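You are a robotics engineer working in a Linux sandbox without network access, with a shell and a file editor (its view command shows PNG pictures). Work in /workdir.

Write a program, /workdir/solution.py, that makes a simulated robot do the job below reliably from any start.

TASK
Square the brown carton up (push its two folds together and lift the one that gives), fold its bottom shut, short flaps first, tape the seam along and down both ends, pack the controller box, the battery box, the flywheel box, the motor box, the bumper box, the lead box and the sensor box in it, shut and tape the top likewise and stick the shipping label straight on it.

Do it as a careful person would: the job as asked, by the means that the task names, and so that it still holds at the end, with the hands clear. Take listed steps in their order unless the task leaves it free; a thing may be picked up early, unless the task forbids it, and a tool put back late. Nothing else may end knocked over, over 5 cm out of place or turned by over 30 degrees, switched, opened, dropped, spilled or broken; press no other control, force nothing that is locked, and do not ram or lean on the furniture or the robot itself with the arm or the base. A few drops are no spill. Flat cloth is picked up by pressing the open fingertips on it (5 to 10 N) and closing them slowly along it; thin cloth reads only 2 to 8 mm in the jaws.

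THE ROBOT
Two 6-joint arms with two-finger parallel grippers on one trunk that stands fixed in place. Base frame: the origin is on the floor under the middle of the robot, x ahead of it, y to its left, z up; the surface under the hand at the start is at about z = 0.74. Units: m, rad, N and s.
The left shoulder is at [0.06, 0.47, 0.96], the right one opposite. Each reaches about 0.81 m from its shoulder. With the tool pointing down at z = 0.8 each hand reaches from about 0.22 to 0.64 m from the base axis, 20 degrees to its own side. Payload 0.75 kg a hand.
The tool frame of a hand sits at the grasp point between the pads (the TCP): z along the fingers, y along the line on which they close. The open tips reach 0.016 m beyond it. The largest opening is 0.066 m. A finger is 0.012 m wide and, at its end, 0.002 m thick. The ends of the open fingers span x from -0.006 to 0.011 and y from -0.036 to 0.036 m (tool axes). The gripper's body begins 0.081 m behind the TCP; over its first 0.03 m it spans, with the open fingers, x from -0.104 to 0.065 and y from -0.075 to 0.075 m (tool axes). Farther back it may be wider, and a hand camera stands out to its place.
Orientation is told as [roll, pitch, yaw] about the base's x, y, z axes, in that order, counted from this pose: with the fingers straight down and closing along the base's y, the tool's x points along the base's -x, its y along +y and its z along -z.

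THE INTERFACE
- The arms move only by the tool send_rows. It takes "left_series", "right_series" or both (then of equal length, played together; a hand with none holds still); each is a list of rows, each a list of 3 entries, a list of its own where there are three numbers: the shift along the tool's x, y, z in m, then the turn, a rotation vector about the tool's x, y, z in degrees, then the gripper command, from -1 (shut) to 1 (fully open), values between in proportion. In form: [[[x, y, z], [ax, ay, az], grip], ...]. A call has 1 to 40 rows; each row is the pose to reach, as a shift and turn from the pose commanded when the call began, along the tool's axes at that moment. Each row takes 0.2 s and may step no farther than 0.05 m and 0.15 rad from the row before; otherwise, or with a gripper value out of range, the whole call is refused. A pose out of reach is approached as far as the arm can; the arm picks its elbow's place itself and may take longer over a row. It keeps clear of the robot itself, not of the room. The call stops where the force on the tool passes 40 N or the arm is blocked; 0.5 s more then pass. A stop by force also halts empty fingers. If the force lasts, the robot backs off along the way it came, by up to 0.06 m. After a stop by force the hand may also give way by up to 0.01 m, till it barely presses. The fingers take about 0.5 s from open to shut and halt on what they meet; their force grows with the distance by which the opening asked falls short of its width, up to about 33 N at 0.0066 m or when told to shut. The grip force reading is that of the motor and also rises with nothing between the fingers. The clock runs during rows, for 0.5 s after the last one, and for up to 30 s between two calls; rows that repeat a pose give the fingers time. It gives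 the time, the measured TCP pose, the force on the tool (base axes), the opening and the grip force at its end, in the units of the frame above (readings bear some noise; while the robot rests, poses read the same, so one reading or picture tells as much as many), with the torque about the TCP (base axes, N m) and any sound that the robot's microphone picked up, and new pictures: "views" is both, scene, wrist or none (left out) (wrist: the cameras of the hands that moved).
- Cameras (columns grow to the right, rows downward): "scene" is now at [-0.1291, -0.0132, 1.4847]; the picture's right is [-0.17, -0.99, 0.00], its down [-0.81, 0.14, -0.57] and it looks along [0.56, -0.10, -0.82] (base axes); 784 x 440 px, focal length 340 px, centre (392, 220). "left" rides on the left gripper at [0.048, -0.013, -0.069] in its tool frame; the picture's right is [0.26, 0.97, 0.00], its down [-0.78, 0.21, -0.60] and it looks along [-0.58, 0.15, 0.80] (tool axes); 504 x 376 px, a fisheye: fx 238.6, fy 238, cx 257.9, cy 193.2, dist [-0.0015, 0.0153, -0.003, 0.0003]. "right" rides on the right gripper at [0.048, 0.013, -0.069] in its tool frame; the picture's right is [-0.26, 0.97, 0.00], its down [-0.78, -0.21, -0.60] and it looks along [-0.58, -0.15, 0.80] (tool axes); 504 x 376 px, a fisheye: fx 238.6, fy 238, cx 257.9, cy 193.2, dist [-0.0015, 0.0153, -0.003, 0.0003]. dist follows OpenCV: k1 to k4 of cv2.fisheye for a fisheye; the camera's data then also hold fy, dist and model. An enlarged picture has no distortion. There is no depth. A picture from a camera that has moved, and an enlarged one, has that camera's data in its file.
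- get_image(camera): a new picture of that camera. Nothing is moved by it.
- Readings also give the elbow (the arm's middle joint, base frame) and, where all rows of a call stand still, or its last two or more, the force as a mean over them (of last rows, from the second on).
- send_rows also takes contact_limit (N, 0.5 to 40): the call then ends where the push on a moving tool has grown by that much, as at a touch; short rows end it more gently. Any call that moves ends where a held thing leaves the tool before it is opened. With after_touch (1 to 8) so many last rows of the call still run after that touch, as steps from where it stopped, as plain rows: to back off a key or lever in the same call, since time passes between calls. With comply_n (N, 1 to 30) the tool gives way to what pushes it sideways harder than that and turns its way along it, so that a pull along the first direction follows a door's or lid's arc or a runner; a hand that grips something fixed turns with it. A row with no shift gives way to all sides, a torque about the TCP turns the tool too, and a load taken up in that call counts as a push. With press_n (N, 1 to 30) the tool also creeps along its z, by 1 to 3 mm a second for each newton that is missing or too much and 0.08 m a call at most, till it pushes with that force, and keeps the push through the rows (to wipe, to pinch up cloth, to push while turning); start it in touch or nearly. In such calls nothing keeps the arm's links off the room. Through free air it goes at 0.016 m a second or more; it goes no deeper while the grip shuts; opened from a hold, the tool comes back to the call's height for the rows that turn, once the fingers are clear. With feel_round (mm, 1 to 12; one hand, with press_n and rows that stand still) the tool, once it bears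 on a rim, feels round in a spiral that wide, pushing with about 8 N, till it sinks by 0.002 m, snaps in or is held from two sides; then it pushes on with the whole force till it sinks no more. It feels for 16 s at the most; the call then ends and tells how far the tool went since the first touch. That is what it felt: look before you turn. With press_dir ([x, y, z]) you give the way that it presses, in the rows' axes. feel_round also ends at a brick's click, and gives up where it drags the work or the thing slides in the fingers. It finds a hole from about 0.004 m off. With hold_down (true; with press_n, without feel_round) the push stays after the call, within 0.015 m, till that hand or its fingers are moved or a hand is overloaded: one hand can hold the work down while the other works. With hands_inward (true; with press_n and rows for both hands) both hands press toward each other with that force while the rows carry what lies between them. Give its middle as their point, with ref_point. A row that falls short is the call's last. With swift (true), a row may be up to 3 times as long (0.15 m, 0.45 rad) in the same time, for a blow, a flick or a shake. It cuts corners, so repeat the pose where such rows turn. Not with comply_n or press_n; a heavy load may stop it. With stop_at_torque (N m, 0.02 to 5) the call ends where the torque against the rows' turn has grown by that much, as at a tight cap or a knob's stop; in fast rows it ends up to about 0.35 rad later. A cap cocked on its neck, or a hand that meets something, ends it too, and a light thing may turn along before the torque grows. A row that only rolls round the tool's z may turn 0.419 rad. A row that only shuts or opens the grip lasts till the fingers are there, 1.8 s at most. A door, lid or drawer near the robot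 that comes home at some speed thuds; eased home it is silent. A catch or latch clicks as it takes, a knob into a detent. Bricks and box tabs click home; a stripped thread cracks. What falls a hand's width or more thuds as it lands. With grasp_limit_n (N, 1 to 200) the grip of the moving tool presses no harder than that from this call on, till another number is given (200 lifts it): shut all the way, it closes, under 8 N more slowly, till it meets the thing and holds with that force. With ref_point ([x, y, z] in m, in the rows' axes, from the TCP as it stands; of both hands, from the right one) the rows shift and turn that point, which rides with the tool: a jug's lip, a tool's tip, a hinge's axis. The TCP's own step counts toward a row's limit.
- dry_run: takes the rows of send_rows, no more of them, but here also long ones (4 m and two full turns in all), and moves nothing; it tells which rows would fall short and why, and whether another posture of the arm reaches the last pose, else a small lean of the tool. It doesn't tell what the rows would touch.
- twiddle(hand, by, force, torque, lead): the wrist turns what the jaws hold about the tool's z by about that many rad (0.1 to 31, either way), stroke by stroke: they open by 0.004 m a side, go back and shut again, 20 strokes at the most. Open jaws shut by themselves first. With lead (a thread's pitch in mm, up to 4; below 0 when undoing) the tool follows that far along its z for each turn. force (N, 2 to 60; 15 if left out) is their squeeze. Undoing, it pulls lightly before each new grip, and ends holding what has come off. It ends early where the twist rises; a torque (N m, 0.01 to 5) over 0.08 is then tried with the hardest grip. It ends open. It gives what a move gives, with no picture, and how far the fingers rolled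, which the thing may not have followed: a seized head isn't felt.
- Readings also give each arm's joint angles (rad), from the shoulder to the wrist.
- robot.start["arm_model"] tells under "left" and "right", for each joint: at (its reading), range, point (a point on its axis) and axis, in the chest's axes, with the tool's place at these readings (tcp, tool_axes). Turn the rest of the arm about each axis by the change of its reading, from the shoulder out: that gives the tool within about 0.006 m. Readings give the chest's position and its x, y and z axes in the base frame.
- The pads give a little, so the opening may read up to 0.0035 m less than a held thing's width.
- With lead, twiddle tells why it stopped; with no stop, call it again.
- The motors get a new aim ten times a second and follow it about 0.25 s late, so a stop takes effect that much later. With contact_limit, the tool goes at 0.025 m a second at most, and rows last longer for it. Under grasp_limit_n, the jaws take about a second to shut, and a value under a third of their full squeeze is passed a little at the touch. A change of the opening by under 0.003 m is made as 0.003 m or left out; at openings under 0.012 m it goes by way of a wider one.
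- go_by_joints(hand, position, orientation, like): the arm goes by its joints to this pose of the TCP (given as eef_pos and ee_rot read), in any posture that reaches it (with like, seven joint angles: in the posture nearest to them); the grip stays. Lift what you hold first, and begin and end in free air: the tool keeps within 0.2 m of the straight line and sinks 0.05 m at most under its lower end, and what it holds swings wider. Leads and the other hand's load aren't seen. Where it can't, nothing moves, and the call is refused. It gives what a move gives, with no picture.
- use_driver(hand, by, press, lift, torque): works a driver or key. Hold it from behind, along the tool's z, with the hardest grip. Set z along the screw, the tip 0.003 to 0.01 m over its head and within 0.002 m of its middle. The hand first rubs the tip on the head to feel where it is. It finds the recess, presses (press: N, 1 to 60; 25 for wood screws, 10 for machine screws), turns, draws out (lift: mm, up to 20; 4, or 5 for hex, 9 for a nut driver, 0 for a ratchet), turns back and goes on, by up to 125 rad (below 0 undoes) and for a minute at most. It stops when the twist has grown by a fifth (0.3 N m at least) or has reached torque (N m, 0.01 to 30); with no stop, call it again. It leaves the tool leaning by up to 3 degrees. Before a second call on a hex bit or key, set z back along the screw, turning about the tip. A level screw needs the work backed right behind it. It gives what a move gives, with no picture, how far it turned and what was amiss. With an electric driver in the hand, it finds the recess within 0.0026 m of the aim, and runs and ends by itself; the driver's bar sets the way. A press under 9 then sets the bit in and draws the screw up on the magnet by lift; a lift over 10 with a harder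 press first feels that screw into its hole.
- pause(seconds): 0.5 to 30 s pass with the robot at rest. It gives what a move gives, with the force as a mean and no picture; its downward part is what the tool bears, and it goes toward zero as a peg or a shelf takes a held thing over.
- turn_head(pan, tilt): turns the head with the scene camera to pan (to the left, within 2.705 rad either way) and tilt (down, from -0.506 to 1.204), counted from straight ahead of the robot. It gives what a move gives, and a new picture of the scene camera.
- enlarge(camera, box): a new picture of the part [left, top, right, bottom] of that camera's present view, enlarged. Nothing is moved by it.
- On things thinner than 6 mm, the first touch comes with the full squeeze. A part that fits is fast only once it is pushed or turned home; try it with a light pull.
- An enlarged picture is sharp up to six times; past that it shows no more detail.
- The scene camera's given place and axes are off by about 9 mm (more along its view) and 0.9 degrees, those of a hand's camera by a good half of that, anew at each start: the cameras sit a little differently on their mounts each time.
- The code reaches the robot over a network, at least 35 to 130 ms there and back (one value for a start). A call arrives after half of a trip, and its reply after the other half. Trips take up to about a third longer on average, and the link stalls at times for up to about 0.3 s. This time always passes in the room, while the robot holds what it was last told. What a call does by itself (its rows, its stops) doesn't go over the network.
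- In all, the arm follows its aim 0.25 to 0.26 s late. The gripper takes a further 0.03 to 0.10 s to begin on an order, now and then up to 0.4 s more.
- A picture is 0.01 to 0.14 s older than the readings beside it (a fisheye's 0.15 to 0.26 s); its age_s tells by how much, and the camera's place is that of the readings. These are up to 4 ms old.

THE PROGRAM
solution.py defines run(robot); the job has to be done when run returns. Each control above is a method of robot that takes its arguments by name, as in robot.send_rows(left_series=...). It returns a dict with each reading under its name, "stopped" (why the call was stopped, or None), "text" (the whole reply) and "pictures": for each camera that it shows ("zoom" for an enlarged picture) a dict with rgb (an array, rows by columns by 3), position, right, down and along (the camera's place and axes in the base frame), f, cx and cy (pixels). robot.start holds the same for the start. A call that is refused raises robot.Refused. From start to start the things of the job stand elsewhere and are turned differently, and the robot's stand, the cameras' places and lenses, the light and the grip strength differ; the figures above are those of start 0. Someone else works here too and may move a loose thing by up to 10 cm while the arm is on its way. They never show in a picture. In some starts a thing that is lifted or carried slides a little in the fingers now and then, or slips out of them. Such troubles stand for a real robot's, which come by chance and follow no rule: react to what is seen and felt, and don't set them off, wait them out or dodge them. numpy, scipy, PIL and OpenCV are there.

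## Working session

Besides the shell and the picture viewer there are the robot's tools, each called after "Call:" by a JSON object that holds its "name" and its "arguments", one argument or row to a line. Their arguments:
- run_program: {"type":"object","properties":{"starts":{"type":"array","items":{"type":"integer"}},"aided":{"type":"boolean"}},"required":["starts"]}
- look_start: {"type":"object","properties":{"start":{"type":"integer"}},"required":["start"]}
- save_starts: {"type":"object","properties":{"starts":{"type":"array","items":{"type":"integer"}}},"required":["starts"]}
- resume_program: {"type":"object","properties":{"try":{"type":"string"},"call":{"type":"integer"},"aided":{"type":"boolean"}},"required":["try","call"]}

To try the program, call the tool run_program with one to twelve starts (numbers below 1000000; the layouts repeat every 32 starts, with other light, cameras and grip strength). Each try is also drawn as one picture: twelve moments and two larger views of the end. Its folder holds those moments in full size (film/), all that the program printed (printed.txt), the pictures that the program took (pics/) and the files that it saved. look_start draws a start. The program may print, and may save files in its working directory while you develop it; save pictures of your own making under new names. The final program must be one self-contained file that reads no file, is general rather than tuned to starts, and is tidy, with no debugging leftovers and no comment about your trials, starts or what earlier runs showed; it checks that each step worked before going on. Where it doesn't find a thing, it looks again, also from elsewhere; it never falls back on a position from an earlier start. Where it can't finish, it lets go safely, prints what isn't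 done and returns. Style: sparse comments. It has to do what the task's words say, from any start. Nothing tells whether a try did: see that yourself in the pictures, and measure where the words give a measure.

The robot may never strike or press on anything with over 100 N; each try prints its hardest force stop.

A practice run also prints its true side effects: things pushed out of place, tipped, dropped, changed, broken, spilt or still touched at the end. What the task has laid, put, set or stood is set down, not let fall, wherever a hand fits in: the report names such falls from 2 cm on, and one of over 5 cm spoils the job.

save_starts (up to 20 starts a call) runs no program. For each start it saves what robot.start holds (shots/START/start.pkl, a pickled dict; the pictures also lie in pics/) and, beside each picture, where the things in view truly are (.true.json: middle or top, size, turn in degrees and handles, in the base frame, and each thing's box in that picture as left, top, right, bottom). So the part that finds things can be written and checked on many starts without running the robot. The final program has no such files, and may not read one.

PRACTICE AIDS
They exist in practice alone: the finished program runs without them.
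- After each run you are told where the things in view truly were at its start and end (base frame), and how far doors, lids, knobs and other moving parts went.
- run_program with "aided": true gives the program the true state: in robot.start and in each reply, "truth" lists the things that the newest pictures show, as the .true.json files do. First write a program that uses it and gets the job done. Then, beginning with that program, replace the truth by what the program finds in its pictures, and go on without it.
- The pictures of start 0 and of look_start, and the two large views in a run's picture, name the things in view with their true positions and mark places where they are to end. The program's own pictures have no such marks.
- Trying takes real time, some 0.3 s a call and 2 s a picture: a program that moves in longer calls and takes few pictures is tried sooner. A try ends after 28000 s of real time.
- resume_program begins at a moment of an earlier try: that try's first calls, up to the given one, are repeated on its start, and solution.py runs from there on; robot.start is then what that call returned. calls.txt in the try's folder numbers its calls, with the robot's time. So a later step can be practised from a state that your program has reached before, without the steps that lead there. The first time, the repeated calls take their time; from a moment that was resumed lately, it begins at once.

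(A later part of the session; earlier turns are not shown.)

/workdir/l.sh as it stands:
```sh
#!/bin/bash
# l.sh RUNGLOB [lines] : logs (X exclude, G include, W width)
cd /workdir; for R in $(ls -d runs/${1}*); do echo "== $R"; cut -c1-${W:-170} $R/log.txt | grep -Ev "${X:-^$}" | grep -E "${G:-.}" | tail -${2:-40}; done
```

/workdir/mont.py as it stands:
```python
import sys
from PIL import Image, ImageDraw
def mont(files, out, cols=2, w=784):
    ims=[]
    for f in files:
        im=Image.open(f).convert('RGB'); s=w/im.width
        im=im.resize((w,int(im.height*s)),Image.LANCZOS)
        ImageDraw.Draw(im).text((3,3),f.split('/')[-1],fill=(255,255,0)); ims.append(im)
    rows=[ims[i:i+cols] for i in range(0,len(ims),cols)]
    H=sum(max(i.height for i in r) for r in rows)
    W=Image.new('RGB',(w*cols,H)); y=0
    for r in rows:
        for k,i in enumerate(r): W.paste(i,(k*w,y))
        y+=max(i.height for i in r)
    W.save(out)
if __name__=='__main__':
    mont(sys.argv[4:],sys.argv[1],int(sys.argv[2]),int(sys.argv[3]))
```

Call:
{"name": "run_program", "arguments": {
  "starts": [0,1,2,4,5,6],
  "aided": true
}}

```text
start 0: the program ran to its end; ended at 1415 s after 676 calls; force stops 0; side effects: sp bumper is still touched; picture: runs/104_start0/film.png
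truly, at the start (base frame, m): controller box middle [0.504, 0.351, 0.752], turned -90.0 degrees; brown carton inside top [0.357, -0.026, 0.828], turned -94.0 degrees; battery box middle [0.346, 0.275, 0.756], turned 169.0 degrees; flywheel box middle [0.573, -0.086, 0.75], turned 89.0 degrees; motor box middle [0.469, 0.225, 0.759], turned -131.0 degrees; bumper box middle [0.613, 0.326, 0.754], turned -10.0 degrees; lead box middle [0.589, -0.2, 0.753], turned 131.0 degrees; sensor box middle [0.63, 0.07, 0.751], turned 156.0 degrees; shipping label middle [0.682, -0.331, 0.815], turned -88.0 degrees; brown carton front bottom flap middle [0.308, -0.022, 0.742], turned to 0.0 degrees (shut 90.0, open 0.0); brown carton back bottom flap middle [0.295, -0.191, 0.752], turned to 0.0 degrees (shut 90.0, open 0.0); brown carton left bottom flap middle [0.315, 0.013, 0.749], turned to 0.0 degrees (shut 90.0, open 0.0); brown carton back wall middle [0.388, -0.199, 0.752], turned to 178.0 degrees (shut 90.0, open 0.0); brown carton left wall middle [0.404, 0.006, 0.749], turned to 2.0 degrees (shut 90.0, open 0.0); brown carton left top flap middle [0.494, -0.001, 0.749], turned to 0.0 degrees (shut 90.0, open 0.0); brown carton front top flap middle [0.495, -0.037, 0.742], turned to 0.0 degrees (shut 90.0, open 0.0)
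truly, at the end (base frame, m): brown carton middle [0.295, -0.077, 0.792], turned 122.0 degrees; battery box middle [0.411, -0.095, 0.787], turned 120.0 degrees; flywheel box middle [0.372, -0.029, 0.754], turned -60.0 degrees; motor box middle [0.371, -0.029, 0.783], turned 121.0 degrees; bumper box middle [0.32, 0.56, 1.062], turned -167.0 degrees; lead box middle [0.388, 0.344, 0.753], turned 179.0 degrees; sensor box middle [0.63, 0.07, 0.751], turned 156.0 degrees; shipping label middle [0.682, -0.331, 0.815], turned -88.0 degrees; red tape gun middle [0.463, -0.422, 0.769], turned -9.0 degrees
truly, parts that move: brown carton front bottom flap turns from 90 (shut) to 0 (open) degrees: 0 at the start, 0 to 90.4 on the way, 90.2 at the end; brown carton back bottom flap turns from 90 (shut) to 0 (open) degrees: 0 at the start, -0.1 to 90.4 on the way, 90.1 at the end; brown carton left bottom flap turns from 90 (shut) to 0 (open) degrees: 0 at the start, -0.9 to 154.1 on the way, 89.9 at the end; brown carton back wall turns from 90 (shut) to 0 (open) degrees: 178 at the start, 45 to 178 on the way, 87.9 at the end; brown carton left wall turns from 90 (shut) to 0 (open) degrees: 2 at the start, 2 to 95.6 on the way, 92.1 at the end; brown carton left top flap turns from 90 (shut) to 0 (open) degrees: 0 at the start, -0.3 to 0.3 on the way, -0.2 at the end; brown carton front top flap turns from 90 (shut) to 0 (open) degrees: 0 at the start, -0.2 to 1.2 on the way, -0.2 at the end; brown carton right bottom flap turns from 90 (shut) to 0 (open) degrees: -0 at the start, -0.4 to 154.3 on the way, 90.3 at the end

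start 1: the program ran to its end; ended at 1115 s after 504 calls; force stops 1, the hardest at 42 N; side effects: none; picture: runs/104_start1/film.png
truly, at the start (base frame, m): controller box middle [0.465, 0.075, 0.752], turned -106.0 degrees; brown carton inside top [0.372, -0.105, 0.828], turned -90.0 degrees; battery box middle [0.331, 0.24, 0.756], turned 174.0 degrees; flywheel box middle [0.632, -0.171, 0.75], turned 14.0 degrees; motor box middle [0.287, 0.041, 0.759], turned -163.0 degrees; bumper box middle [0.338, 0.142, 0.754], turned -97.0 degrees; lead box middle [0.565, 0.105, 0.753], turned 107.0 degrees; sensor box middle [0.627, 0.19, 0.751], turned 164.0 degrees; shipping label middle [0.673, -0.392, 0.815], turned -104.0 degrees; brown carton left bottom flap middle [0.327, -0.07, 0.749], turned to 0.0 degrees (shut 90.0, open 0.0); brown carton left wall middle [0.417, -0.07, 0.749], turned to 2.0 degrees (shut 90.0, open 0.0); brown carton front bottom flap middle [0.323, -0.105, 0.742], turned to 0.0 degrees (shut 90.0, open 0.0); brown carton left top flap middle [0.507, -0.07, 0.749], turned to 0.0 degrees (shut 90.0, open 0.0); brown carton back bottom flap middle [0.323, -0.275, 0.752], turned to 0.0 degrees (shut 90.0, open 0.0); brown carton front top flap middle [0.511, -0.105, 0.742], turned to 0.0 degrees (shut 90.0, open 0.0); brown carton back wall middle [0.417, -0.275, 0.752], turned to 178.0 degrees (shut 90.0, open 0.0)
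truly, at the end (base frame, m): brown carton middle [0.587, -0.024, 0.783], turned 90.0 degrees; controller box middle [0.465, 0.288, 0.752], turned -179.0 degrees; brown carton inside top [0.684, -0.025, 0.794], turned 90.0 degrees; battery box middle [0.331, 0.24, 0.756], turned 174.0 degrees; flywheel box middle [0.571, 0.288, 0.75], turned -179.0 degrees; motor box middle [0.555, 0.379, 0.759], turned 90.0 degrees; bumper box middle [0.328, 0.363, 0.754], turned -179.0 degrees; lead box middle [0.455, 0.378, 0.753], turned 1.0 degrees; sensor box middle [0.627, 0.19, 0.751], turned 164.0 degrees; shipping label middle [0.673, -0.392, 0.815], turned -104.0 degrees; red tape gun middle [0.449, -0.47, 0.769], turned 2.0 degrees
truly, parts that move: brown carton left bottom flap turns from 90 (shut) to 0 (open) degrees: 0 at the start, -0.7 to 154 on the way, 92.6 at the end; brown carton left wall turns from 90 (shut) to 0 (open) degrees: 2 at the start, 2 to 96.6 on the way, 91.8 at the end; brown carton front bottom flap turns from 90 (shut) to 0 (open) degrees: 0 at the start, -0.3 to 90.4 on the way, 90.2 at the end; brown carton left top flap turns from 90 (shut) to 0 (open) degrees: 0 at the start, -0.2 to 0.5 on the way, -0.2 at the end; brown carton back bottom flap turns from 90 (shut) to 0 (open) degrees: 0 at the start, -0.2 to 90.4 on the way, 90 at the end; brown carton front top flap turns from 90 (shut) to 0 (open) degrees: 0 at the start, -0.1 to 0.9 on the way, 0.9 at the end; brown carton back wall turns from 90 (shut) to 0 (open) degrees: 178 at the start, 45 to 178 on the way, 88.2 at the end; brown carton right bottom flap turns from 90 (shut) to 0 (open) degrees: -0 at the start, -0 to 154.6 on the way, 93.3 at the end

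start 2: the program ran to its end; ended at 1844 s after 916 calls; force stops 0; side effects: sp gun on the floor; picture: runs/104_start2/film.png
truly, at the start (base frame, m): brown carton middle [0.376, -0.067, 0.742], turned -92.0 degrees; controller box middle [0.386, 0.13, 0.752], turned 84.0 degrees; brown carton inside top [0.332, -0.066, 0.828], turned -92.0 degrees; battery box middle [0.32, 0.267, 0.756], turned 79.0 degrees; flywheel box middle [0.592, 0.249, 0.75], turned 153.0 degrees; motor box middle [0.303, 0.11, 0.759], turned -119.0 degrees; bumper box middle [0.469, 0.324, 0.754], turned 142.0 degrees; lead box middle [0.539, 0.07, 0.753], turned 148.0 degrees; sensor box middle [0.465, 0.179, 0.751], turned 143.0 degrees; shipping label middle [0.675, -0.374, 0.815], turned -58.0 degrees; brown carton left bottom flap middle [0.287, -0.029, 0.749], turned to 0.0 degrees (shut 90.0, open 0.0); brown carton front bottom flap middle [0.282, -0.064, 0.742], turned to 0.0 degrees (shut 90.0, open 0.0); brown carton left wall middle [0.377, -0.032, 0.749], turned to 2.0 degrees (shut 90.0, open 0.0); brown carton back bottom flap middle [0.277, -0.234, 0.752], turned to 0.0 degrees (shut 90.0, open 0.0); brown carton back wall middle [0.371, -0.237, 0.752], turned to 178.0 degrees (shut 90.0, open 0.0); brown carton left top flap middle [0.467, -0.035, 0.749], turned to 0.0 degrees (shut 90.0, open 0.0)
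truly, at the end (base frame, m): brown carton middle [0.458, -0.07, 0.876], turned 120.0 degrees; controller box middle [0.434, 0.435, 0.752], turned 180.0 degrees; brown carton inside top [0.382, -0.114, 0.921], turned 120.0 degrees; battery box middle [0.32, 0.267, 0.756], turned 79.0 degrees; flywheel box middle [0.592, 0.249, 0.75], turned 153.0 degrees; motor box middle [0.418, 0.24, 0.759], turned 89.0 degrees; bumper box middle [0.469, 0.324, 0.754], turned 142.0 degrees; lead box middle [0.359, 0.36, 0.753], turned 0.0 degrees; sensor box middle [0.331, 0.437, 0.751], turned 0.0 degrees; shipping label middle [0.675, -0.374, 0.815], turned -58.0 degrees; brown carton left wall middle [0.445, -0.222, 0.876], turned to 92.1 degrees (shut 90.0, open 0.0); brown carton left bottom flap middle [0.422, -0.185, 0.921], turned to 92.7 degrees (shut 90.0, open 0.0); brown carton back bottom flap middle [0.348, -0.141, 0.927], turned to 90.3 degrees (shut 90.0, open 0.0); brown carton back wall middle [0.31, -0.162, 0.876], turned to 87.9 degrees (shut 90.0, open 0.0)
truly, parts that move: brown carton left bottom flap turns from 90 (shut) to 0 (open) degrees: 0 at the start, -1.8 to 152.9 on the way, 92.7 at the end; brown carton front bottom flap turns from 90 (shut) to 0 (open) degrees: 0 at the start, 0 to 90.4 on the way, 90.4 at the end; brown carton left wall turns from 90 (shut) to 0 (open) degrees: 2 at the start, 2 to 135 on the way, 92.1 at the end; brown carton back bottom flap turns from 90 (shut) to 0 (open) degrees: 0 at the start, -0.5 to 90.4 on the way, 90.3 at the end; brown carton back wall turns from 90 (shut) to 0 (open) degrees: 178 at the start, 45 to 178 on the way, 87.9 at the end; brown carton left top flap turns from 90 (shut) to 0 (open) degrees: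 0 at the start, 0 to 0 on the way, 0 at the end; brown carton right bottom flap turns from 90 (shut) to 0 (open) degrees: -0 at the start, -1.5 to 154.5 on the way, 93.6 at the end; brown carton front top flap turns from 90 (shut) to 0 (open) degrees: 0 at the start, -0.4 to 1.4 on the way, 1.4 at the end

start 4: the program ran to its end; ended at 420 s after 197 calls; force stops 0; side effects: none; picture: runs/104_start4/film.png
truly, at the start (base frame, m): controller box middle [0.466, 0.359, 0.752], turned -38.0 degrees; brown carton inside top [0.353, -0.086, 0.828], turned -99.0 degrees; battery box middle [0.438, 0.121, 0.756], turned 152.0 degrees; flywheel box middle [0.603, -0.037, 0.75], turned 142.0 degrees; motor box middle [0.294, 0.127, 0.759], turned -130.0 degrees; bumper box middle [0.623, 0.192, 0.754], turned -89.0 degrees; lead box middle [0.578, 0.109, 0.753], turned -19.0 degrees; sensor box middle [0.404, 0.208, 0.751], turned -10.0 degrees; shipping label middle [0.696, -0.303, 0.815], turned -105.0 degrees; brown carton left bottom flap middle [0.314, -0.044, 0.749], turned to 0.0 degrees (shut 90.0, open 0.0); brown carton front bottom flap middle [0.305, -0.079, 0.742], turned to 0.0 degrees (shut 90.0, open 0.0); brown carton left wall middle [0.403, -0.059, 0.749], turned to 2.0 degrees (shut 90.0, open 0.0); brown carton back bottom flap middle [0.278, -0.246, 0.752], turned to 0.0 degrees (shut 90.0, open 0.0); brown carton back wall middle [0.37, -0.261, 0.752], turned to 178.0 degrees (shut 90.0, open 0.0); brown carton left top flap middle [0.492, -0.073, 0.749], turned to 0.0 degrees (shut 90.0, open 0.0); brown carton front top flap middle [0.49, -0.108, 0.742], turned to 0.0 degrees (shut 90.0, open 0.0)
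truly, at the end (base frame, m): brown carton middle [0.397, -0.093, 0.742], turned -99.0 degrees; controller box middle [0.466, 0.359, 0.752], turned -38.0 degrees; brown carton inside top [0.353, -0.086, 0.828], turned -99.0 degrees; battery box middle [0.343, 0.256, 0.756], turned 1.0 degrees; flywheel box middle [0.54, 0.436, 0.75], turned 91.0 degrees; motor box middle [0.329, 0.346, 0.759], turned 90.0 degrees; bumper box middle [0.369, 0.001, 0.762], turned -160.0 degrees; lead box middle [0.406, 0.434, 0.753], turned -179.0 degrees; sensor box middle [0.328, 0.435, 0.751], turned 90.0 degrees; shipping label middle [0.696, -0.303, 0.815], turned -105.0 degrees; red tape gun middle [0.457, -0.486, 0.769], turned 10.0 degrees; brown carton right wall middle [0.365, -0.296, 0.745], turned to 2.0 degrees (shut 90.0, open 0.0); brown carton right top flap middle [0.454, -0.31, 0.745], turned to -0.0 degrees (shut 90.0, open 0.0); brown carton right bottom flap middle [0.276, -0.282, 0.745], turned to -0.0 degrees (shut 90.0, open 0.0); brown carton back wall middle [0.37, -0.261, 0.752], turned to 178.0 degrees (shut 90.0, open 0.0); brown carton back top flap middle [0.463, -0.276, 0.752], turned to 0.0 degrees (shut 90.0, open 0.0)
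truly, parts that move: brown carton left bottom flap turns from 90 (shut) to 0 (open) degrees: 0 at the start, 0 to 0.3 on the way, 0.2 at the end; brown carton front bottom flap turns from 90 (shut) to 0 (open) degrees: 0 at the start, 0 to 0 on the way, 0 at the end; brown carton left wall turns from 90 (shut) to 0 (open) degrees: 2 at the start, 2 to 2 on the way, 2 at the end; brown carton back bottom flap turns from 90 (shut) to 0 (open) degrees: 0 at the start, 0 to 0 on the way, 0 at the end; brown carton back wall turns from 90 (shut) to 0 (open) degrees: 178 at the start, 178 to 178 on the way, 178 at the end; brown carton left top flap turns from 90 (shut) to 0 (open) degrees: 0 at the start, 0 to 0 on the way, 0 at the end; brown carton front top flap turns from 90 (shut) to 0 (open) degrees: 0 at the start, 0 to 0 on the way, 0 at the end; brown carton back top flap turns from 90 (shut) to 0 (open) degrees: 0 at the start, 0 to 0 on the way, 0 at the end

start 5: the program ran to its end; ended at 771 s after 349 calls; force stops 0; side effects: none; picture: runs/104_start5/film.png
truly, at the start (base frame, m): brown carton middle [0.444, -0.026, 0.742], turned -93.0 degrees; controller box middle [0.422, 0.144, 0.752], turned 4.0 degrees; brown carton inside top [0.4, -0.024, 0.828], turned -93.0 degrees; battery box middle [0.543, 0.163, 0.756], turned -16.0 degrees; flywheel box middle [0.648, 0.226, 0.75], turned -107.0 degrees; motor box middle [0.421, 0.22, 0.759], turned -165.0 degrees; bumper box middle [0.522, 0.311, 0.754], turned 112.0 degrees; lead box middle [0.65, -0.101, 0.753], turned -80.0 degrees; sensor box middle [0.352, 0.254, 0.751], turned 93.0 degrees; shipping label middle [0.653, -0.381, 0.815], turned -88.0 degrees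; brown carton back bottom flap middle [0.343, -0.191, 0.752], turned to 0.0 degrees (shut 90.0, open 0.0); brown carton back wall middle [0.437, -0.195, 0.752], turned to 178.0 degrees (shut 90.0, open 0.0); brown carton front bottom flap middle [0.351, -0.022, 0.742], turned to 0.0 degrees (shut 90.0, open 0.0); brown carton left bottom flap middle [0.356, 0.013, 0.749], turned to 0.0 degrees (shut 90.0, open 0.0); brown carton left wall middle [0.446, 0.009, 0.749], turned to 2.0 degrees (shut 90.0, open 0.0); brown carton back top flap middle [0.53, -0.2, 0.752], turned to 0.0 degrees (shut 90.0, open 0.0)
truly, at the end (base frame, m): brown carton middle [0.292, -0.139, 0.876], turned -66.0 degrees; controller box middle [0.431, 0.424, 0.752], turned 1.0 degrees; brown carton inside top [0.371, -0.104, 0.921], turned -66.0 degrees; battery box middle [0.543, 0.163, 0.756], turned -16.0 degrees; flywheel box middle [0.648, 0.226, 0.75], turned -107.0 degrees; motor box middle [0.324, 0.423, 0.759], turned -90.0 degrees; bumper box middle [0.522, 0.311, 0.754], turned 112.0 degrees; lead box middle [0.325, 0.333, 0.753], turned 0.0 degrees; sensor box middle [0.352, 0.254, 0.751], turned 93.0 degrees; shipping label middle [0.653, -0.381, 0.815], turned -88.0 degrees; red tape gun middle [0.433, -0.445, 0.769], turned 17.0 degrees; brown carton right wall middle [0.419, -0.212, 0.876], turned to 92.1 degrees (shut 90.0, open 0.0); brown carton right bottom flap middle [0.4, -0.173, 0.921], turned to 93.6 degrees (shut 90.0, open 0.0)
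truly, parts that move: brown carton back bottom flap turns from 90 (shut) to 0 (open) degrees: 0 at the start, -0.4 to 90.4 on the way, 90.4 at the end; brown carton back wall turns from 90 (shut) to 0 (open) degrees: 178 at the start, 45 to 178 on the way, 87.9 at the end; brown carton front bottom flap turns from 90 (shut) to 0 (open) degrees: 0 at the start, -0.2 to 90.4 on the way, 90.3 at the end; brown carton left bottom flap turns from 90 (shut) to 0 (open) degrees: 0 at the start, -0.6 to 154.2 on the way, 93.8 at the end; brown carton left wall turns from 90 (shut) to 0 (open) degrees: 2 at the start, 2 to 94.6 on the way, 92.1 at the end; brown carton back top flap turns from 90 (shut) to 0 (open) degrees: 0 at the start, 0 to 0 on the way, 0 at the end; brown carton left top flap turns from 90 (shut) to 0 (open) degrees: 0 at the start, 0 to 0 on the way, -0 at the end; brown carton front top flap turns from 90 (shut) to 0 (open) degrees: 0 at the start, -1.4 to 0.6 on the way, -1.4 at the end

start 6: the program ran to its end; ended at 1482 s after 688 calls; force stops 2, the hardest at 42 N; side effects: none; picture: runs/104_start6/film.png
truly, at the start (base frame, m): brown carton middle [0.44, 0.01, 0.742], turned -97.0 degrees; controller box middle [0.433, 0.253, 0.752], turned -36.0 degrees; brown carton inside top [0.395, 0.016, 0.828], turned -97.0 degrees; battery box middle [0.346, 0.374, 0.756], turned -58.0 degrees; flywheel box middle [0.462, 0.429, 0.75], turned 15.0 degrees; motor box middle [0.335, 0.206, 0.759], turned -43.0 degrees; bumper box middle [0.635, 0.118, 0.754], turned 131.0 degrees; lead box middle [0.552, 0.309, 0.753], turned 155.0 degrees; sensor box middle [0.557, 0.212, 0.751], turned 35.0 degrees; shipping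 label middle [0.72, -0.287, 0.815], turned -95.0 degrees; brown carton back bottom flap middle [0.325, -0.146, 0.752], turned to 0.0 degrees (shut 90.0, open 0.0); brown carton back wall middle [0.418, -0.158, 0.752], turned to 178.0 degrees (shut 90.0, open 0.0); brown carton front bottom flap middle [0.347, 0.022, 0.742], turned to 0.0 degrees (shut 90.0, open 0.0); brown carton left bottom flap middle [0.355, 0.057, 0.749], turned to 0.0 degrees (shut 90.0, open 0.0); brown carton left wall middle [0.444, 0.045, 0.749], turned to 2.0 degrees (shut 90.0, open 0.0); brown carton back top flap middle [0.511, -0.17, 0.752], turned to 0.0 degrees (shut 90.0, open 0.0)
truly, at the end (base frame, m): brown carton middle [0.468, -0.003, 0.915], turned 112.0 degrees; controller box middle [0.433, 0.253, 0.752], turned -36.0 degrees; brown carton inside top [0.427, -0.019, 0.829], turned 112.0 degrees; battery box middle [0.346, 0.374, 0.756], turned -58.0 degrees; flywheel box middle [0.462, 0.429, 0.75], turned 15.0 degrees; motor box middle [0.374, 0.528, 0.759], turned -180.0 degrees; bumper box middle [0.636, 0.138, 0.754], turned 140.0 degrees; lead box middle [0.552, 0.309, 0.753], turned 155.0 degrees; sensor box middle [0.557, 0.212, 0.751], turned 35.0 degrees; shipping label middle [0.72, -0.287, 0.815], turned -95.0 degrees; red tape gun middle [0.489, -0.396, 0.769], turned 0.0 degrees
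truly, parts that move: brown carton back bottom flap turns from 90 (shut) to 0 (open) degrees: 0 at the start, 0 to 90.3 on the way, 89.6 at the end; brown carton back wall turns from 90 (shut) to 0 (open) degrees: 178 at the start, 45 to 178 on the way, 87.9 at the end; brown carton front bottom flap turns from 90 (shut) to 0 (open) degrees: 0 at the start, -0.3 to 90.4 on the way, 90 at the end; brown carton left bottom flap turns from 90 (shut) to 0 (open) degrees: 0 at the start, -0.2 to 151.1 on the way, 89.8 at the end; brown carton left wall turns from 90 (shut) to 0 (open) degrees: 2 at the start, 2 to 94.1 on the way, 91.9 at the end; brown carton back top flap turns from 90 (shut) to 0 (open) degrees: 0 at the start, 0 to 0.9 on the way, 0.8 at the end; brown carton right bottom flap turns from 90 (shut) to 0 (open) degrees: -0 at the start, -1.1 to 154.5 on the way, 89.8 at the end; brown carton left top flap turns from 90 (shut) to 0 (open) degrees: 0 at the start, -0.5 to 1.5 on the way, 0.5 at the end
```

```bash
cd /workdir && W=230 G='^CK|FAIL|STOP|^taped|REFUSED|DONE' X='CK (calib|survey|square)' ./l.sh 104 14
```

```text
== runs/104_start0
CK clear #160 t=374
CK stand_up #223 t=515
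taped [0.55 0.55 0.53 0.56 0.54 0.55] [0.35 0.29 0.26]
CK tape_bottom1 #335 t=751
CK turn_round1 #364 t=828
taped [0.57 0.54 0.55 0.54 0.55 0.54] [0.33 0.3  0.25]
CK tape_bottom2 #505 t=1104
CK lay_down #524 t=1153
CK turn_upright #545 t=1198
FAIL #670 pack:2121>pack_box:2114>stow:2075>choose:497 Failed('the left hand finds no posture for its work')
FAIL #676 pack:2121>pack_box:2113>restage:2128>parking:1484 KeyError('controller')
== runs/104_start1
CK clear #168 t=360
CK stand_up #228 t=504
   #322 send_rows STOP stopped in row 9 (right hand): the held thing left the tool; the commanded pose is now the measured one
taped [0.5  0.49 0.5  0.49 0.49 0.5 ] [0.38 0.32 0.3 ]
CK tape_bottom1 #355 t=763
CK turn_round1 #385 t=842
taped [0.5  0.5  0.5  0.5  0.51 0.5 ] [0.4  0.35 0.33]
CK tape_bottom2 #444 t=967
   #489 send_rows STOP stopped in row 14 (right hand): the force on the tool passed its limit at 42 N (the readings are from after the stop); t
FAIL #495 lay_down:2044>shove:1720>see_carton:1631 Failed('the carton is not to be seen')
FAIL #500 lay_down:2044>shove:1720>see_carton:1631 Failed('the carton is not to be seen')
== runs/104_start2
CK clear #133 t=295
CK stand_up #196 t=441
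taped [0.51 0.5  0.5  0.51 0.5  0.5 ] [0.37 0.33 0.32]
CK tape_bottom1 #632 t=1277
CK turn_round1 #659 t=1354
   #839 go_by_joints REFUSED it found no way there; nothing moved
FAIL #862 tape_bottom:2028>tape_half:2017>put_gun:1915>choose:497 Failed('the right hand finds no posture for its work')
   #866 go_by_joints REFUSED it found no way there; nothing moved
   #868 send_rows STOP stopped in row 12 (right hand): the held thing left the tool; the commanded pose is now the measured one
FAIL #893 tape_bottom:2028>tape_half:2009>take_gun:1876>see_gun:1834>search_table:1363 Failed('the tape gun is not to be seen')
== runs/104_start4
   #134 go_by_joints REFUSED it found no way there; nothing moved
FAIL #188 clear:1515 Failed('the boxes cannot be cleared out of the way')
FAIL #192 clear:1515 Failed('the boxes cannot be cleared out of the way')
== runs/104_start5
CK clear #145 t=341
CK stand_up #207 t=487
FAIL #306 tape_bottom:2028>tape_half:2017>put_gun:1915>choose:497 Failed('the right hand finds no posture for its work')
   #311 go_by_joints REFUSED it found no way there; nothing moved
FAIL #331 tape_bottom:2028>tape_half:2007>hold_taped:1993>taping_station:1854>see_gun:1834>search_table:1363 Failed('the tape gun is not to be seen')
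   #333 go_by_joints REFUSED it found no way there; nothing moved
== runs/104_start6
CK clear #88 t=222
CK stand_up #151 t=370
taped [0.55 0.53 0.53 0.53 0.53 0.52] [0.31 0.23 0.21]
CK tape_bottom1 #269 t=620
CK turn_round1 #299 t=700
taped [0.56 0.55 0.54 0.54 0.54 0.53] [0.25 0.2  0.18]
CK tape_bottom2 #470 t=1030
   #496 send_rows STOP stopped in row 15 (right hand): the force on the tool passed its limit at 42 N (the readings are from after the stop); t
CK lay_down #501 t=1116
FAIL #502 turn_upright:2066>stand_up:1660>see_tube:1528 Failed('the carton is not to be seen')
CK turn_upright #568 t=1257
   #598 send_rows STOP stopped in row 1 (right hand): the force on the tool passed its limit at 40 N (the readings are from after the stop); th
FAIL #623 pack:2119>drag:1714 Failed('the carton cannot be brought to its place')
FAIL #684 pack:2119>drag:1714 Failed('the carton cannot be brought to its place')
```

```bash
cd /workdir && sed -n '/CK turn_round1/,/CK tape_bottom2/p' runs/104_start0/log.txt | grep -v "carton \[" | cut -c1-100 | awk 'NR<=42' | grep -v "f[23] "; echo ....; sed -n '/CK turn_upright/,$p' runs/104_start0/log.txt | grep -E "^pack|swing|held|put|lowered|carton \[" | cut -c1-90 | tail -32
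```

```text
CK turn_round1 #364 t=828
   gun share 1.00 (array([9., 1.]), 1)
   gun share 1.00 (array([9., 1.]), 2)
gun #381 t=850 r tip[ 0.419 -0.436  0.754] e[ 2. -1.  2.] r[ 0. -0. -0.] F[-3. -1.  2.] w21.8
slant 16
  #389 f0 tw-0 read[-163    5  -47] true[-169   -2  -43] psi164 yw-3 F[ 4  3 -4] w21.7
  #391 f0 tw-0 read[-138    4  -47] true[-144   -0  -45] psi164 yw-3 F[-4 -2 -7] w21.7
  #394 f6 tw-0 read[-136    1  -38] true[-143   -4  -41] psi162 yw-4 F[-11  -2  -8] w21.7
  #395 f6 tw-0 read[-136    2  -27] true[-143   -6  -31] psi162 yw-5 F[-11  -2  -7] w21.8 rip
  #396 f6 tw-0 read[-134    3  -17] true[-143   -3  -25] psi160 yw-4 F[-12  -2  -7] w22.2
  #397 f6 tw-2 read[-134    1   -3] true[-143   -3  -15] psi159 yw-3 F[-7 -0 -7] w22.4 rip
  #398 f6 tw-3 read[-134   -0    6] true[-143   -5   -6] psi159 yw-3 F[-8 -1 -6] w22.5
  #399 f0 tw-3 read[-130    3   29] true[-139    2   24] psi148 yw-1 F[-1 -0 -5] w22.0
  #400 f0 tw-1 read[-120    6   26] true[-126    3   28] psi125 yw-2 F[-2 -1 -5] w21.8
  #401 f0 tw-0 read[-109    7   21] true[-116    3   24] psi102 yw-1 F[-0 -2 -6] w21.7
  #403 f0 tw0 read[-108    1   11] true[-111   -1   15] psi103 yw-2 F[-0 -1  3] w21.7 rip
  #404 f0 tw0 read[-34   3  10] true[-36   1  16] psi111 yw-2 F[-1 -3  3] w21.7 rip rip
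  #405 f0 tw0 read[39  4 10] true[37  1 16] psi118 yw-2 F[-1 -4  1] w21.7 rip rip
  #406 f0 tw0 read[32  3 53] true[29  2 59] psi117 yw-1 F[-0 -1 -6] w21.7
  #407 f0 tw-0 read[-27   4 168] true[-32  -0 172] psi125 yw-3 F[ 2  3 -7] w21.7 snap
   gun share 1.00 (array([8., 1.]), 2)
agree 1.7 {'left': (60, 41), 'right': (0, 41)}
  flap 0 lead {'left': 0, 'right': 0} 90.4 90.4
  flap 9 lead {'left': 2, 'right': 0} 90.4 90.4
  flap 18 lead {'left': 0, 'right': 0} 90.4 90.4
  flap 27 lead {'left': 0, 'right': 0} 90.4 90.4
  flap 36 lead {'left': 0, 'right': 0} 90.4 90.4
  flap 45 lead {'left': 0, 'right': 1} 90.4 90.4
  flap 54 lead {'left': 0, 'right': 0} 90.4 90.4
  flap 63 lead {'left': 0, 'right': 0} 90.4 90.4
  flap 72 lead {'left': 0, 'right': 0} 90.4 90.4
  flap 81 lead {'left': 0, 'right': 0} 90.4 90.4
  flap 90 lead {'left': 0, 'right': 1} 90.4 90.3
long #442 t=972 l tip[ 0.397 -0.085  0.937] e[4. 0. 8.] r[-0. -1.  0.] F[1. 1. 9.] w0.0
long #442 t=972 r tip[ 0.375 -0.138  0.936] e[1. 3. 8.] r[ 1. -1.  1.] F[-2. -0.  9.] w39.9
   T back b=90; back t=0; front b=90; front t=1; left b=94; left t=0; right b=94; right t=0
hold #448 t=988 l tip[ 0.361 -0.081  0.936] e[-2. -0.  2.] r[-0. -0. -0.] F[-2.  2. 17.] w66.0
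heights [0.01  0.008]
   gun share 1.00 (array([8., 1.]), 2)
   gun share 1.00 (array([9., 3.]), 1)
....
   carton [ 0.355 -0.049] 103 (0, 0, 0, 0) share 0.76 err [10. -2.] -3 tilt None bb90 bw88
   carton [ 0.357 -0.049] 103 (0, 0, 0, 0) share 0.71 err [12. -2.] -3 tilt None bb90 bw88
   carton [ 0.378 -0.034] 120 (0, 0, 0, 0) share 0.82 err [ 9. -2.] -2 tilt None bb90 bw88
pack controller (0, 26, 0, 0.024)
   carton [ 0.38  -0.033] 119 (0, 0, 0, 0) share 0.65 err [11. -1.] -3 tilt None bb90 bw88
   swing 0
   held shift [ 4. -7.  2.] tilt 1
   lowered 12 [-3.  1. -5.]
   see controller put [ 3.  1. -1.] yaw 1 share 0.02
pack battery (0, 26, 0, 0.024)
   carton [ 0.379 -0.033] 120 (0, 0, 0, 0) share 0.64 err [10. -1.] -2 tilt None bb90 bw88
   swing 0
   held shift [ 2. -6. -1.] tilt 0
   lowered -16 [-1.  0. -1.]
   see battery put [ 3.  1. 16.] yaw -1 share -0.01
pack flywheel (90, 8, 0, 0.0)
   carton [ 0.379 -0.034] 120 (0, 0, 0, 0) share 0.78 err [10. -2.] -2 tilt None bb90 bw88
   swing 0
   held shift [ 3. -6.  3.] tilt 18
   lowered -4 [ 0. -0. -5.]
   see flywheel put [5. 1. 2.] yaw -0 share 0.00
pack motor (90, 8, 0, 0.0)
   carton [ 0.378 -0.033] 120 (0, 0, 0, 0) share 0.78 err [ 9. -1.] -2 tilt None bb90 bw88
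   swing 0
   held shift [ 4. -6.  1.] tilt 18
   lowered -8 [-0.  2. -5.]
   see motor put [4. 1. 3.] yaw -1 share -0.00
pack bumper (180, -17, 0, -0.02)
   carton [ 0.378 -0.034] 120 (0, 0, 0, 0) share 0.82 err [ 9. -2.] -2 tilt None bb90 bw88
pack bumper []
```

```bash
cd /workdir && sed -n '/CK turn_round1/,/CK tape_bottom2/p' runs/104_start0/log.txt | grep -A1 -B1 "^agree" | cut -c1-120 | head -3; for s in 1 6; do sed -n '/CK tape_bottom2/,/FAIL/p' runs/104_start$s/log.txt | grep -v "^   T" | cut -c1-150 | tail -13; done
```

```text
   carton [ 0.402 -0.14 ] 123 (87, 70, 87, 70) share 0.89 err [ 5. -1.] 0 tilt None bb90 bw88 fb90 lb94 lw92 rb94 rw92
agree 1.7 {'left': (60, 41), 'right': (0, 41)}
   carton [ 0.401 -0.14 ] 123 (87, 70, 87, 70) share 0.88 err [ 4. -1.] 0 tilt None bb90 bw88 fb90 lb94 lw92 rb94 rw92
   carton [ 0.397 -0.138] 127 (90, 90, 90, 90) share 0.83 err [ 1. -7.] 0 tilt None bb90 bw88 fb90 lb93 lw92 rb93 rw92
agree 2.36 {'left': (50, 90, 0), 'right': (56, 90, -15)}
   carton [ 0.396 -0.137] 127 (90, 90, 90, 90) share 0.88 err [-0. -6.] 0 tilt None bb90 bw88 fb90 lb93 lw92 rb93 rw92
squeezed #484 t=1071 l tip[ 0.28  -0.096  0.923] e[ 1. -0.  5.] r[-0. -0.  0.] F[-14.  22.  -1.] w66.2
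squeezed #484 t=1071 r tip[ 0.398 -0.269  0.918] e[ 0. -2. -2.] r[-0. -0.  0.] F[ 20. -20.   2.] w65.9
0.20943170522672197
hang #487 t=1089 l tip[0.457 0.054 0.987] e[-1.  0. -4.] r[ 1. -0. -0.] F[-4. 20. -1.] w65.9
hang #487 t=1089 r tip[ 0.468 -0.154  0.993] e[-2.  0. -4.] r[-1. -0.  1.] F[  0. -20.   0.] w65.9
0.2082967427258024
   #489 send_rows STOP stopped in row 14 (right hand): the force on the tool passed its limit at 42 N (the readings are from after the stop); t
stands 0.25 0.23
   carton [ 0.539 -0.037] 92 (90, 90, 90, 90) share 0.23 err [-145.  -12.] 2 tilt None bb90 bw88 fb90 lb93 lw92 rb93 rt2 rw92
FAIL #495 lay_down:2044>shove:1720>see_carton:1631 Failed('the carton is not to be seen')
agree 2.38 {'left': (50, 90, 0), 'right': (56, 90, -15)}
   carton [ 0.397 -0.14 ] 128 (90, 90, 90, 90) share 0.86 err [ 6. -6.] 1 tilt None bb90 bw88 fb90 lb91 lw92 rb94 rw92
squeezed #491 t=1080 l tip[ 0.28  -0.103  0.927] e[ 0. -3.  9.] r[-1.  0.  1.] F[-14.  22.  -1.] w66.2
squeezed #491 t=1080 r tip[ 0.399 -0.269  0.92 ] e[-2.  1.  0.] r[-0.  0.  0.] F[ 19. -19.   3.] w65.9
0.20437237761789873
hang #494 t=1098 l tip[0.455 0.054 0.991] e[-2. -0. -0.] r[ 1. -0. -1.] F[-6. 21. -2.] w65.9
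hang #494 t=1098 r tip[ 0.467 -0.152  0.994] e[-4.  3. -3.] r[-1.  0.  1.] F[ -3. -21.   0.] w65.9
0.20563731557019096
   #496 send_rows STOP stopped in row 15 (right hand): the force on the tool passed its limit at 42 N (the readings are from after the stop); t
stands 0.17 0.34
CK lay_down #501 t=1116
   tube [ 0.569 -0.052] -104 shear 90 share 0.34 err [-14.  -2.] -192 92.1 92.1
FAIL #502 turn_upright:2066>stand_up:1660>see_tube:1528 Failed('the carton is not to be seen')
```

```bash
cd /workdir && sed -n '/CK stand_up/,/FAIL/p' runs/104_start5/log.txt | grep -v "^   T\|flap [0-9]" | cut -c1-120 | tail -32
```

```text
   carton [ 0.392 -0.137] 125 (87, 0, 87, 0) share 0.90 err [-1. -1.] -1 tilt None bw89 lb94 lw91 rb94 rw90
   carton [ 0.392 -0.138] 125 (87, 0, 87, 0) share 0.89 err [-1. -2.] -1 tilt None bw89 lb94 lw91 rb94 rw90
agree 1.73 {'left': (45, 49), 'right': (0, 41)}
   carton [ 0.393 -0.137] 126 (87, 0, 87, 0) share 0.82 err [-0. -1.] 0 tilt None bw89 lb94 lw91 rb94 rw90
long #257 t=599 l tip[ 0.385 -0.084  0.935] e[ 3. -1. 17.] r[-1. -1.  0.] F[ 2. -3.  6.] w0.0
long #257 t=599 r tip[ 0.365 -0.133  0.935] e[-1.  7. 13.] r[ 1. -1.  1.] F[-4.  2. 12.] w39.5
hold #266 t=618 l tip[ 0.353 -0.08   0.935] e[1. 0. 1.] r[-0. -0. -0.] F[-0.  1. 14.] w65.8
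heights [0.008 0.007]
   carton [ 0.395 -0.133] 125 (90, 90, 90, 90) share 0.90 err [-3.  0.] -1 tilt None bb90 bw88 fb90 lb94 lw92 rb94 rw90
   gun share 1.00 (array([ 3., -1.]), 1)
   gun share 1.00 (array([ 3., -1.]), 1)
gun #278 t=631 r tip[ 0.39  -0.477  0.752] e[ 2. -1. -0.] r[-0. -0. -0.] F[-4. -0.  2.] w21.6
slant 28
  #288 f0 tw-0 read[-162    6  -48] true[-162    4  -44] psi152 yw-2 F[ 5  2 -3] w21.6
  #289 f0 tw-0 read[-137    6  -49] true[-138    5  -45] psi152 yw-1 F[-4 -3 -6] w21.6
  #290 f2 tw-0 read[-136    5  -50] true[-136    3  -46] psi152 yw-2 F[-5 -4 -6] w21.6
  #291 f3 tw-0 read[-136    4  -50] true[-137    5  -47] psi151 yw-2 F[-6 -3 -6] w21.6
  #292 f4 tw-0 read[-136    3  -49] true[-136    3  -48] psi151 yw-2 F[-9 -3 -5] w21.6 rip
  #293 f7 tw-0 read[-132    5  -42] true[-137    4  -47] psi148 yw-2 F[-10  -4  -6] w22.1
  #294 f8 tw-2 read[-127    5  -26] true[-136    6  -38] psi145 yw-1 F[-5  1 -6] w22.9
  #295 f8 tw-5 read[-125    2   -5] true[-135    5  -20] psi144 yw-0 F[-6  1 -6] w23.1 rip
  #296 f8 tw-6 read[-124    1    6] true[-136    4  -14] psi143 yw-0 F[-7 -0 -7] w23.4 rip
  #297 f8 tw-7 read[-121   -0   17] true[-137    3   -7] psi141 yw-1 F[-8  1 -7] w23.9
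  #298 f0 tw-9 read[-121    6   44] true[-124    9   41] psi148 yw-1 F[ 1 -0 -7] w21.8
  #299 f0 tw-1 read[-124    6   26] true[-124    8   27] psi124 yw-1 F[-4 -4 -4] w21.6
  #300 f0 tw-0 read[-114    6   24] true[-114    9   28] psi101 yw-0 F[-2 -4 -2] w21.6
  #302 f0 tw0 read[-112    2   10] true[-106    7   17] psi103 yw-1 F[-1 -1  6] w21.6 rip
  #303 f0 tw0 read[-41   2   9] true[-35  10  15] psi111 yw-1 F[-2 -3  3] w21.6 rip rip
  #304 f0 tw0 read[34  2  8] true[37  9 14] psi117 yw-0 F[-2 -5  2] w21.6 rip rip
  #305 f0 tw0 read[27  4 49] true[31 10 55] psi116 yw-0 F[-0 -0 -6] w21.6
  #306 f0 tw-0 read[-33   5 163] true[-30  13 168] psi124 yw0 F[ 3  3 -8] w21.6 snap
FAIL #306 tape_bottom:2028>tape_half:2017>put_gun:1915>choose:497 Failed('the right hand finds no posture for its work')
```

```bash
cd /workdir && sed -n '/CK stand_up/,/CK tape_bottom1/p' runs/104_start2/log.txt | grep -E "^slant|carton \[.*\(8|seam|roll_tape|agree|station" | cut -c1-100 | uniq | awk '{k=$1 $5 $6 $7} k!=p{print} {p=k}' | tail -14; echo; grep -E "^shift|grasp|see bumper|FAIL" runs/104_start4/log.txt | cut -c1-130 | tail -12
```

```text
slant 28
   carton [ 0.406 -0.142] 126 (87, 70, 87, 70) share 0.89 err [3. 5.] 0 tilt None bb90 bw88 fb90 lb9
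agree 1.73 {'left': (45, 49), 'right': (0, 41)}
   carton [ 0.406 -0.142] 126 (87, 70, 87, 70) share 0.87 err [3. 5.] 0 tilt None bb90 bw88 fb90 lb9
slant 28
   carton [ 0.407 -0.141] 126 (87, 70, 87, 70) share 0.90 err [3. 5.] 0 tilt None bb90 bw88 fb90 lb9
agree 1.73 {'left': (45, 49), 'right': (0, 41)}
   carton [ 0.407 -0.141] 126 (87, 70, 87, 70) share 0.88 err [3. 5.] 0 tilt None bb90 bw88 fb90 lb9
slant 28
   carton [ 0.408 -0.142] 126 (87, 70, 87, 70) share 0.90 err [2. 5.] 0 tilt None bb90 bw88 fb90 lb9
agree 1.73 {'left': (45, 49), 'right': (0, 41)}
   carton [ 0.408 -0.142] 126 (87, 70, 87, 70) share 0.88 err [2. 5.] 0 tilt None bb90 bw88 fb90 lb9
slant 28
seam [0.51 0.5  0.51 0.51 0.5  0.5  0.51 0.51 0.49 0.01 0.02 0.01]

   grasp flywheel right (90, 45, 0) finger-truth y -6 box [ 5. -3.  0.] lag [-1. -2. -0.] w -0.9
shift flywheel left (0, 10, 0) [0.538 0.435 0.75 ] 180
   grasp flywheel left (0, 10, 0) finger-truth y 1 box [ 2. -2.  3.] lag [-1. -1.  1.] w -0.9
shift bumper left (15, 30, 0) [0.37  0.    0.765] 30
   see bumper near [2. 1. 0.] yaw 1 share 0.97
   grasp bumper left (15, 30, 0) finger-truth y 1 box [-0. -0.  0.] lag [-2. -0. -2.] w 2.0
   see bumper put [ 1. -1.  3.] yaw 10 share 1.00
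shift bumper left (0, 0, 0) [0.463 0.24  0.754] 0
   see bumper near [10. 10. 21.] yaw 4 share 0.31
   see bumper far [383. -22.  -8.] yaw -20 share 0.52
FAIL #188 clear:1515 Failed('the boxes cannot be cleared out of the way')
FAIL #192 clear:1515 Failed('the boxes cannot be cleared out of the way')
```

```bash
cd /workdir && ls runs/104_start1/pics | grep zoom.png | tail -8 | tr '\n' ' '; ls runs/104_start6/pics | grep zoom.png | tr '\n' ' ' | tail -c 500; grep -A1 "^0.20" runs/104_start[16]/log.txt | grep " T" | cut -c1-150; grep -E "^ *(48[6-9]|49[0-5])\b" runs/104_start1/calls.txt | cut -c1-80
```

```text
519_zoom.png 530_zoom.png 531_zoom.png 535_zoom.png 541_zoom.png 548_zoom.png 549_zoom.png 554_zoom.png m.png 519_zoom.png 523_zoom.png 528_zoom.png 534_zoom.png 535_zoom.png 539_zoom.png 549_zoom.png 555_zoom.png 556_zoom.png 561_zoom.png 567_zoom.png 568_zoom.png 572_zoom.png 586_zoom.png 592_zoom.png 605_zoom.png 612_zoom.png 624_zoom.png 625_zoom.png 628_zoom.png 634_zoom.png 637_zoom.png 646_zoom.png 649_zoom.png 659_zoom.png 664_zoom.png 670_zoom.png 673_zoom.png 686_zoom.png 689_zoom.png 696_zoom.png 699_zoom.png 708_zoom.png 711_zoom.png 721_zoom.png 724_zoom.png 731_zoom.png 734_zoom.png runs/104_start1/log.txt-   T 
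runs/104_start1/log.txt-   T 
runs/104_start6/log.txt-   T 
486 1086.6 s send_rows
487 1089.2 s pause
488 1089.2 s enlarge
489 1092.5 s send_rows
490 1100.2 s send_rows
491 1101.0 s go_by_joints
492 1104.8 s send_rows
493 1105.6 s go_by_joints
494 1105.7 s enlarge
495 1106.2 s enlarge
```

```bash
cd /workdir && python3 mont.py pics/m.png 2 620 runs/104_start1/pics/541_zoom.png runs/104_start6/pics/549_zoom.png runs/104_start1/pics/548_zoom.png runs/104_start6/pics/555_zoom.png; grep -h -A2 "^hang" runs/104_start0/log.txt runs/101_start3/log.txt | cut -c1-120
```

```text
hang #519 t=1140 l tip[0.446 0.051 0.988] e[-6. -2. -6.] r[ 1. -0. -1.] F[-5. 20. -2.] w66.0
hang #519 t=1140 r tip[ 0.47  -0.154  1.004] e[-1.  0.  7.] r[-0. -1.  0.] F[ -2. -19.   0.] w66.0
0.20654866159487686
   T 
--
hang #391 t=888 l tip[0.456 0.052 0.985] e[-2. -2. -6.] r[ 1. -0. -0.] F[-5. 18. -2.] w66.1
hang #391 t=888 r tip[ 0.469 -0.151  0.996] e[-2.  3. -1.] r[-1. -0.  1.] F[ -3. -18.   0.] w66.1
0.2041655860153911
   T 
```

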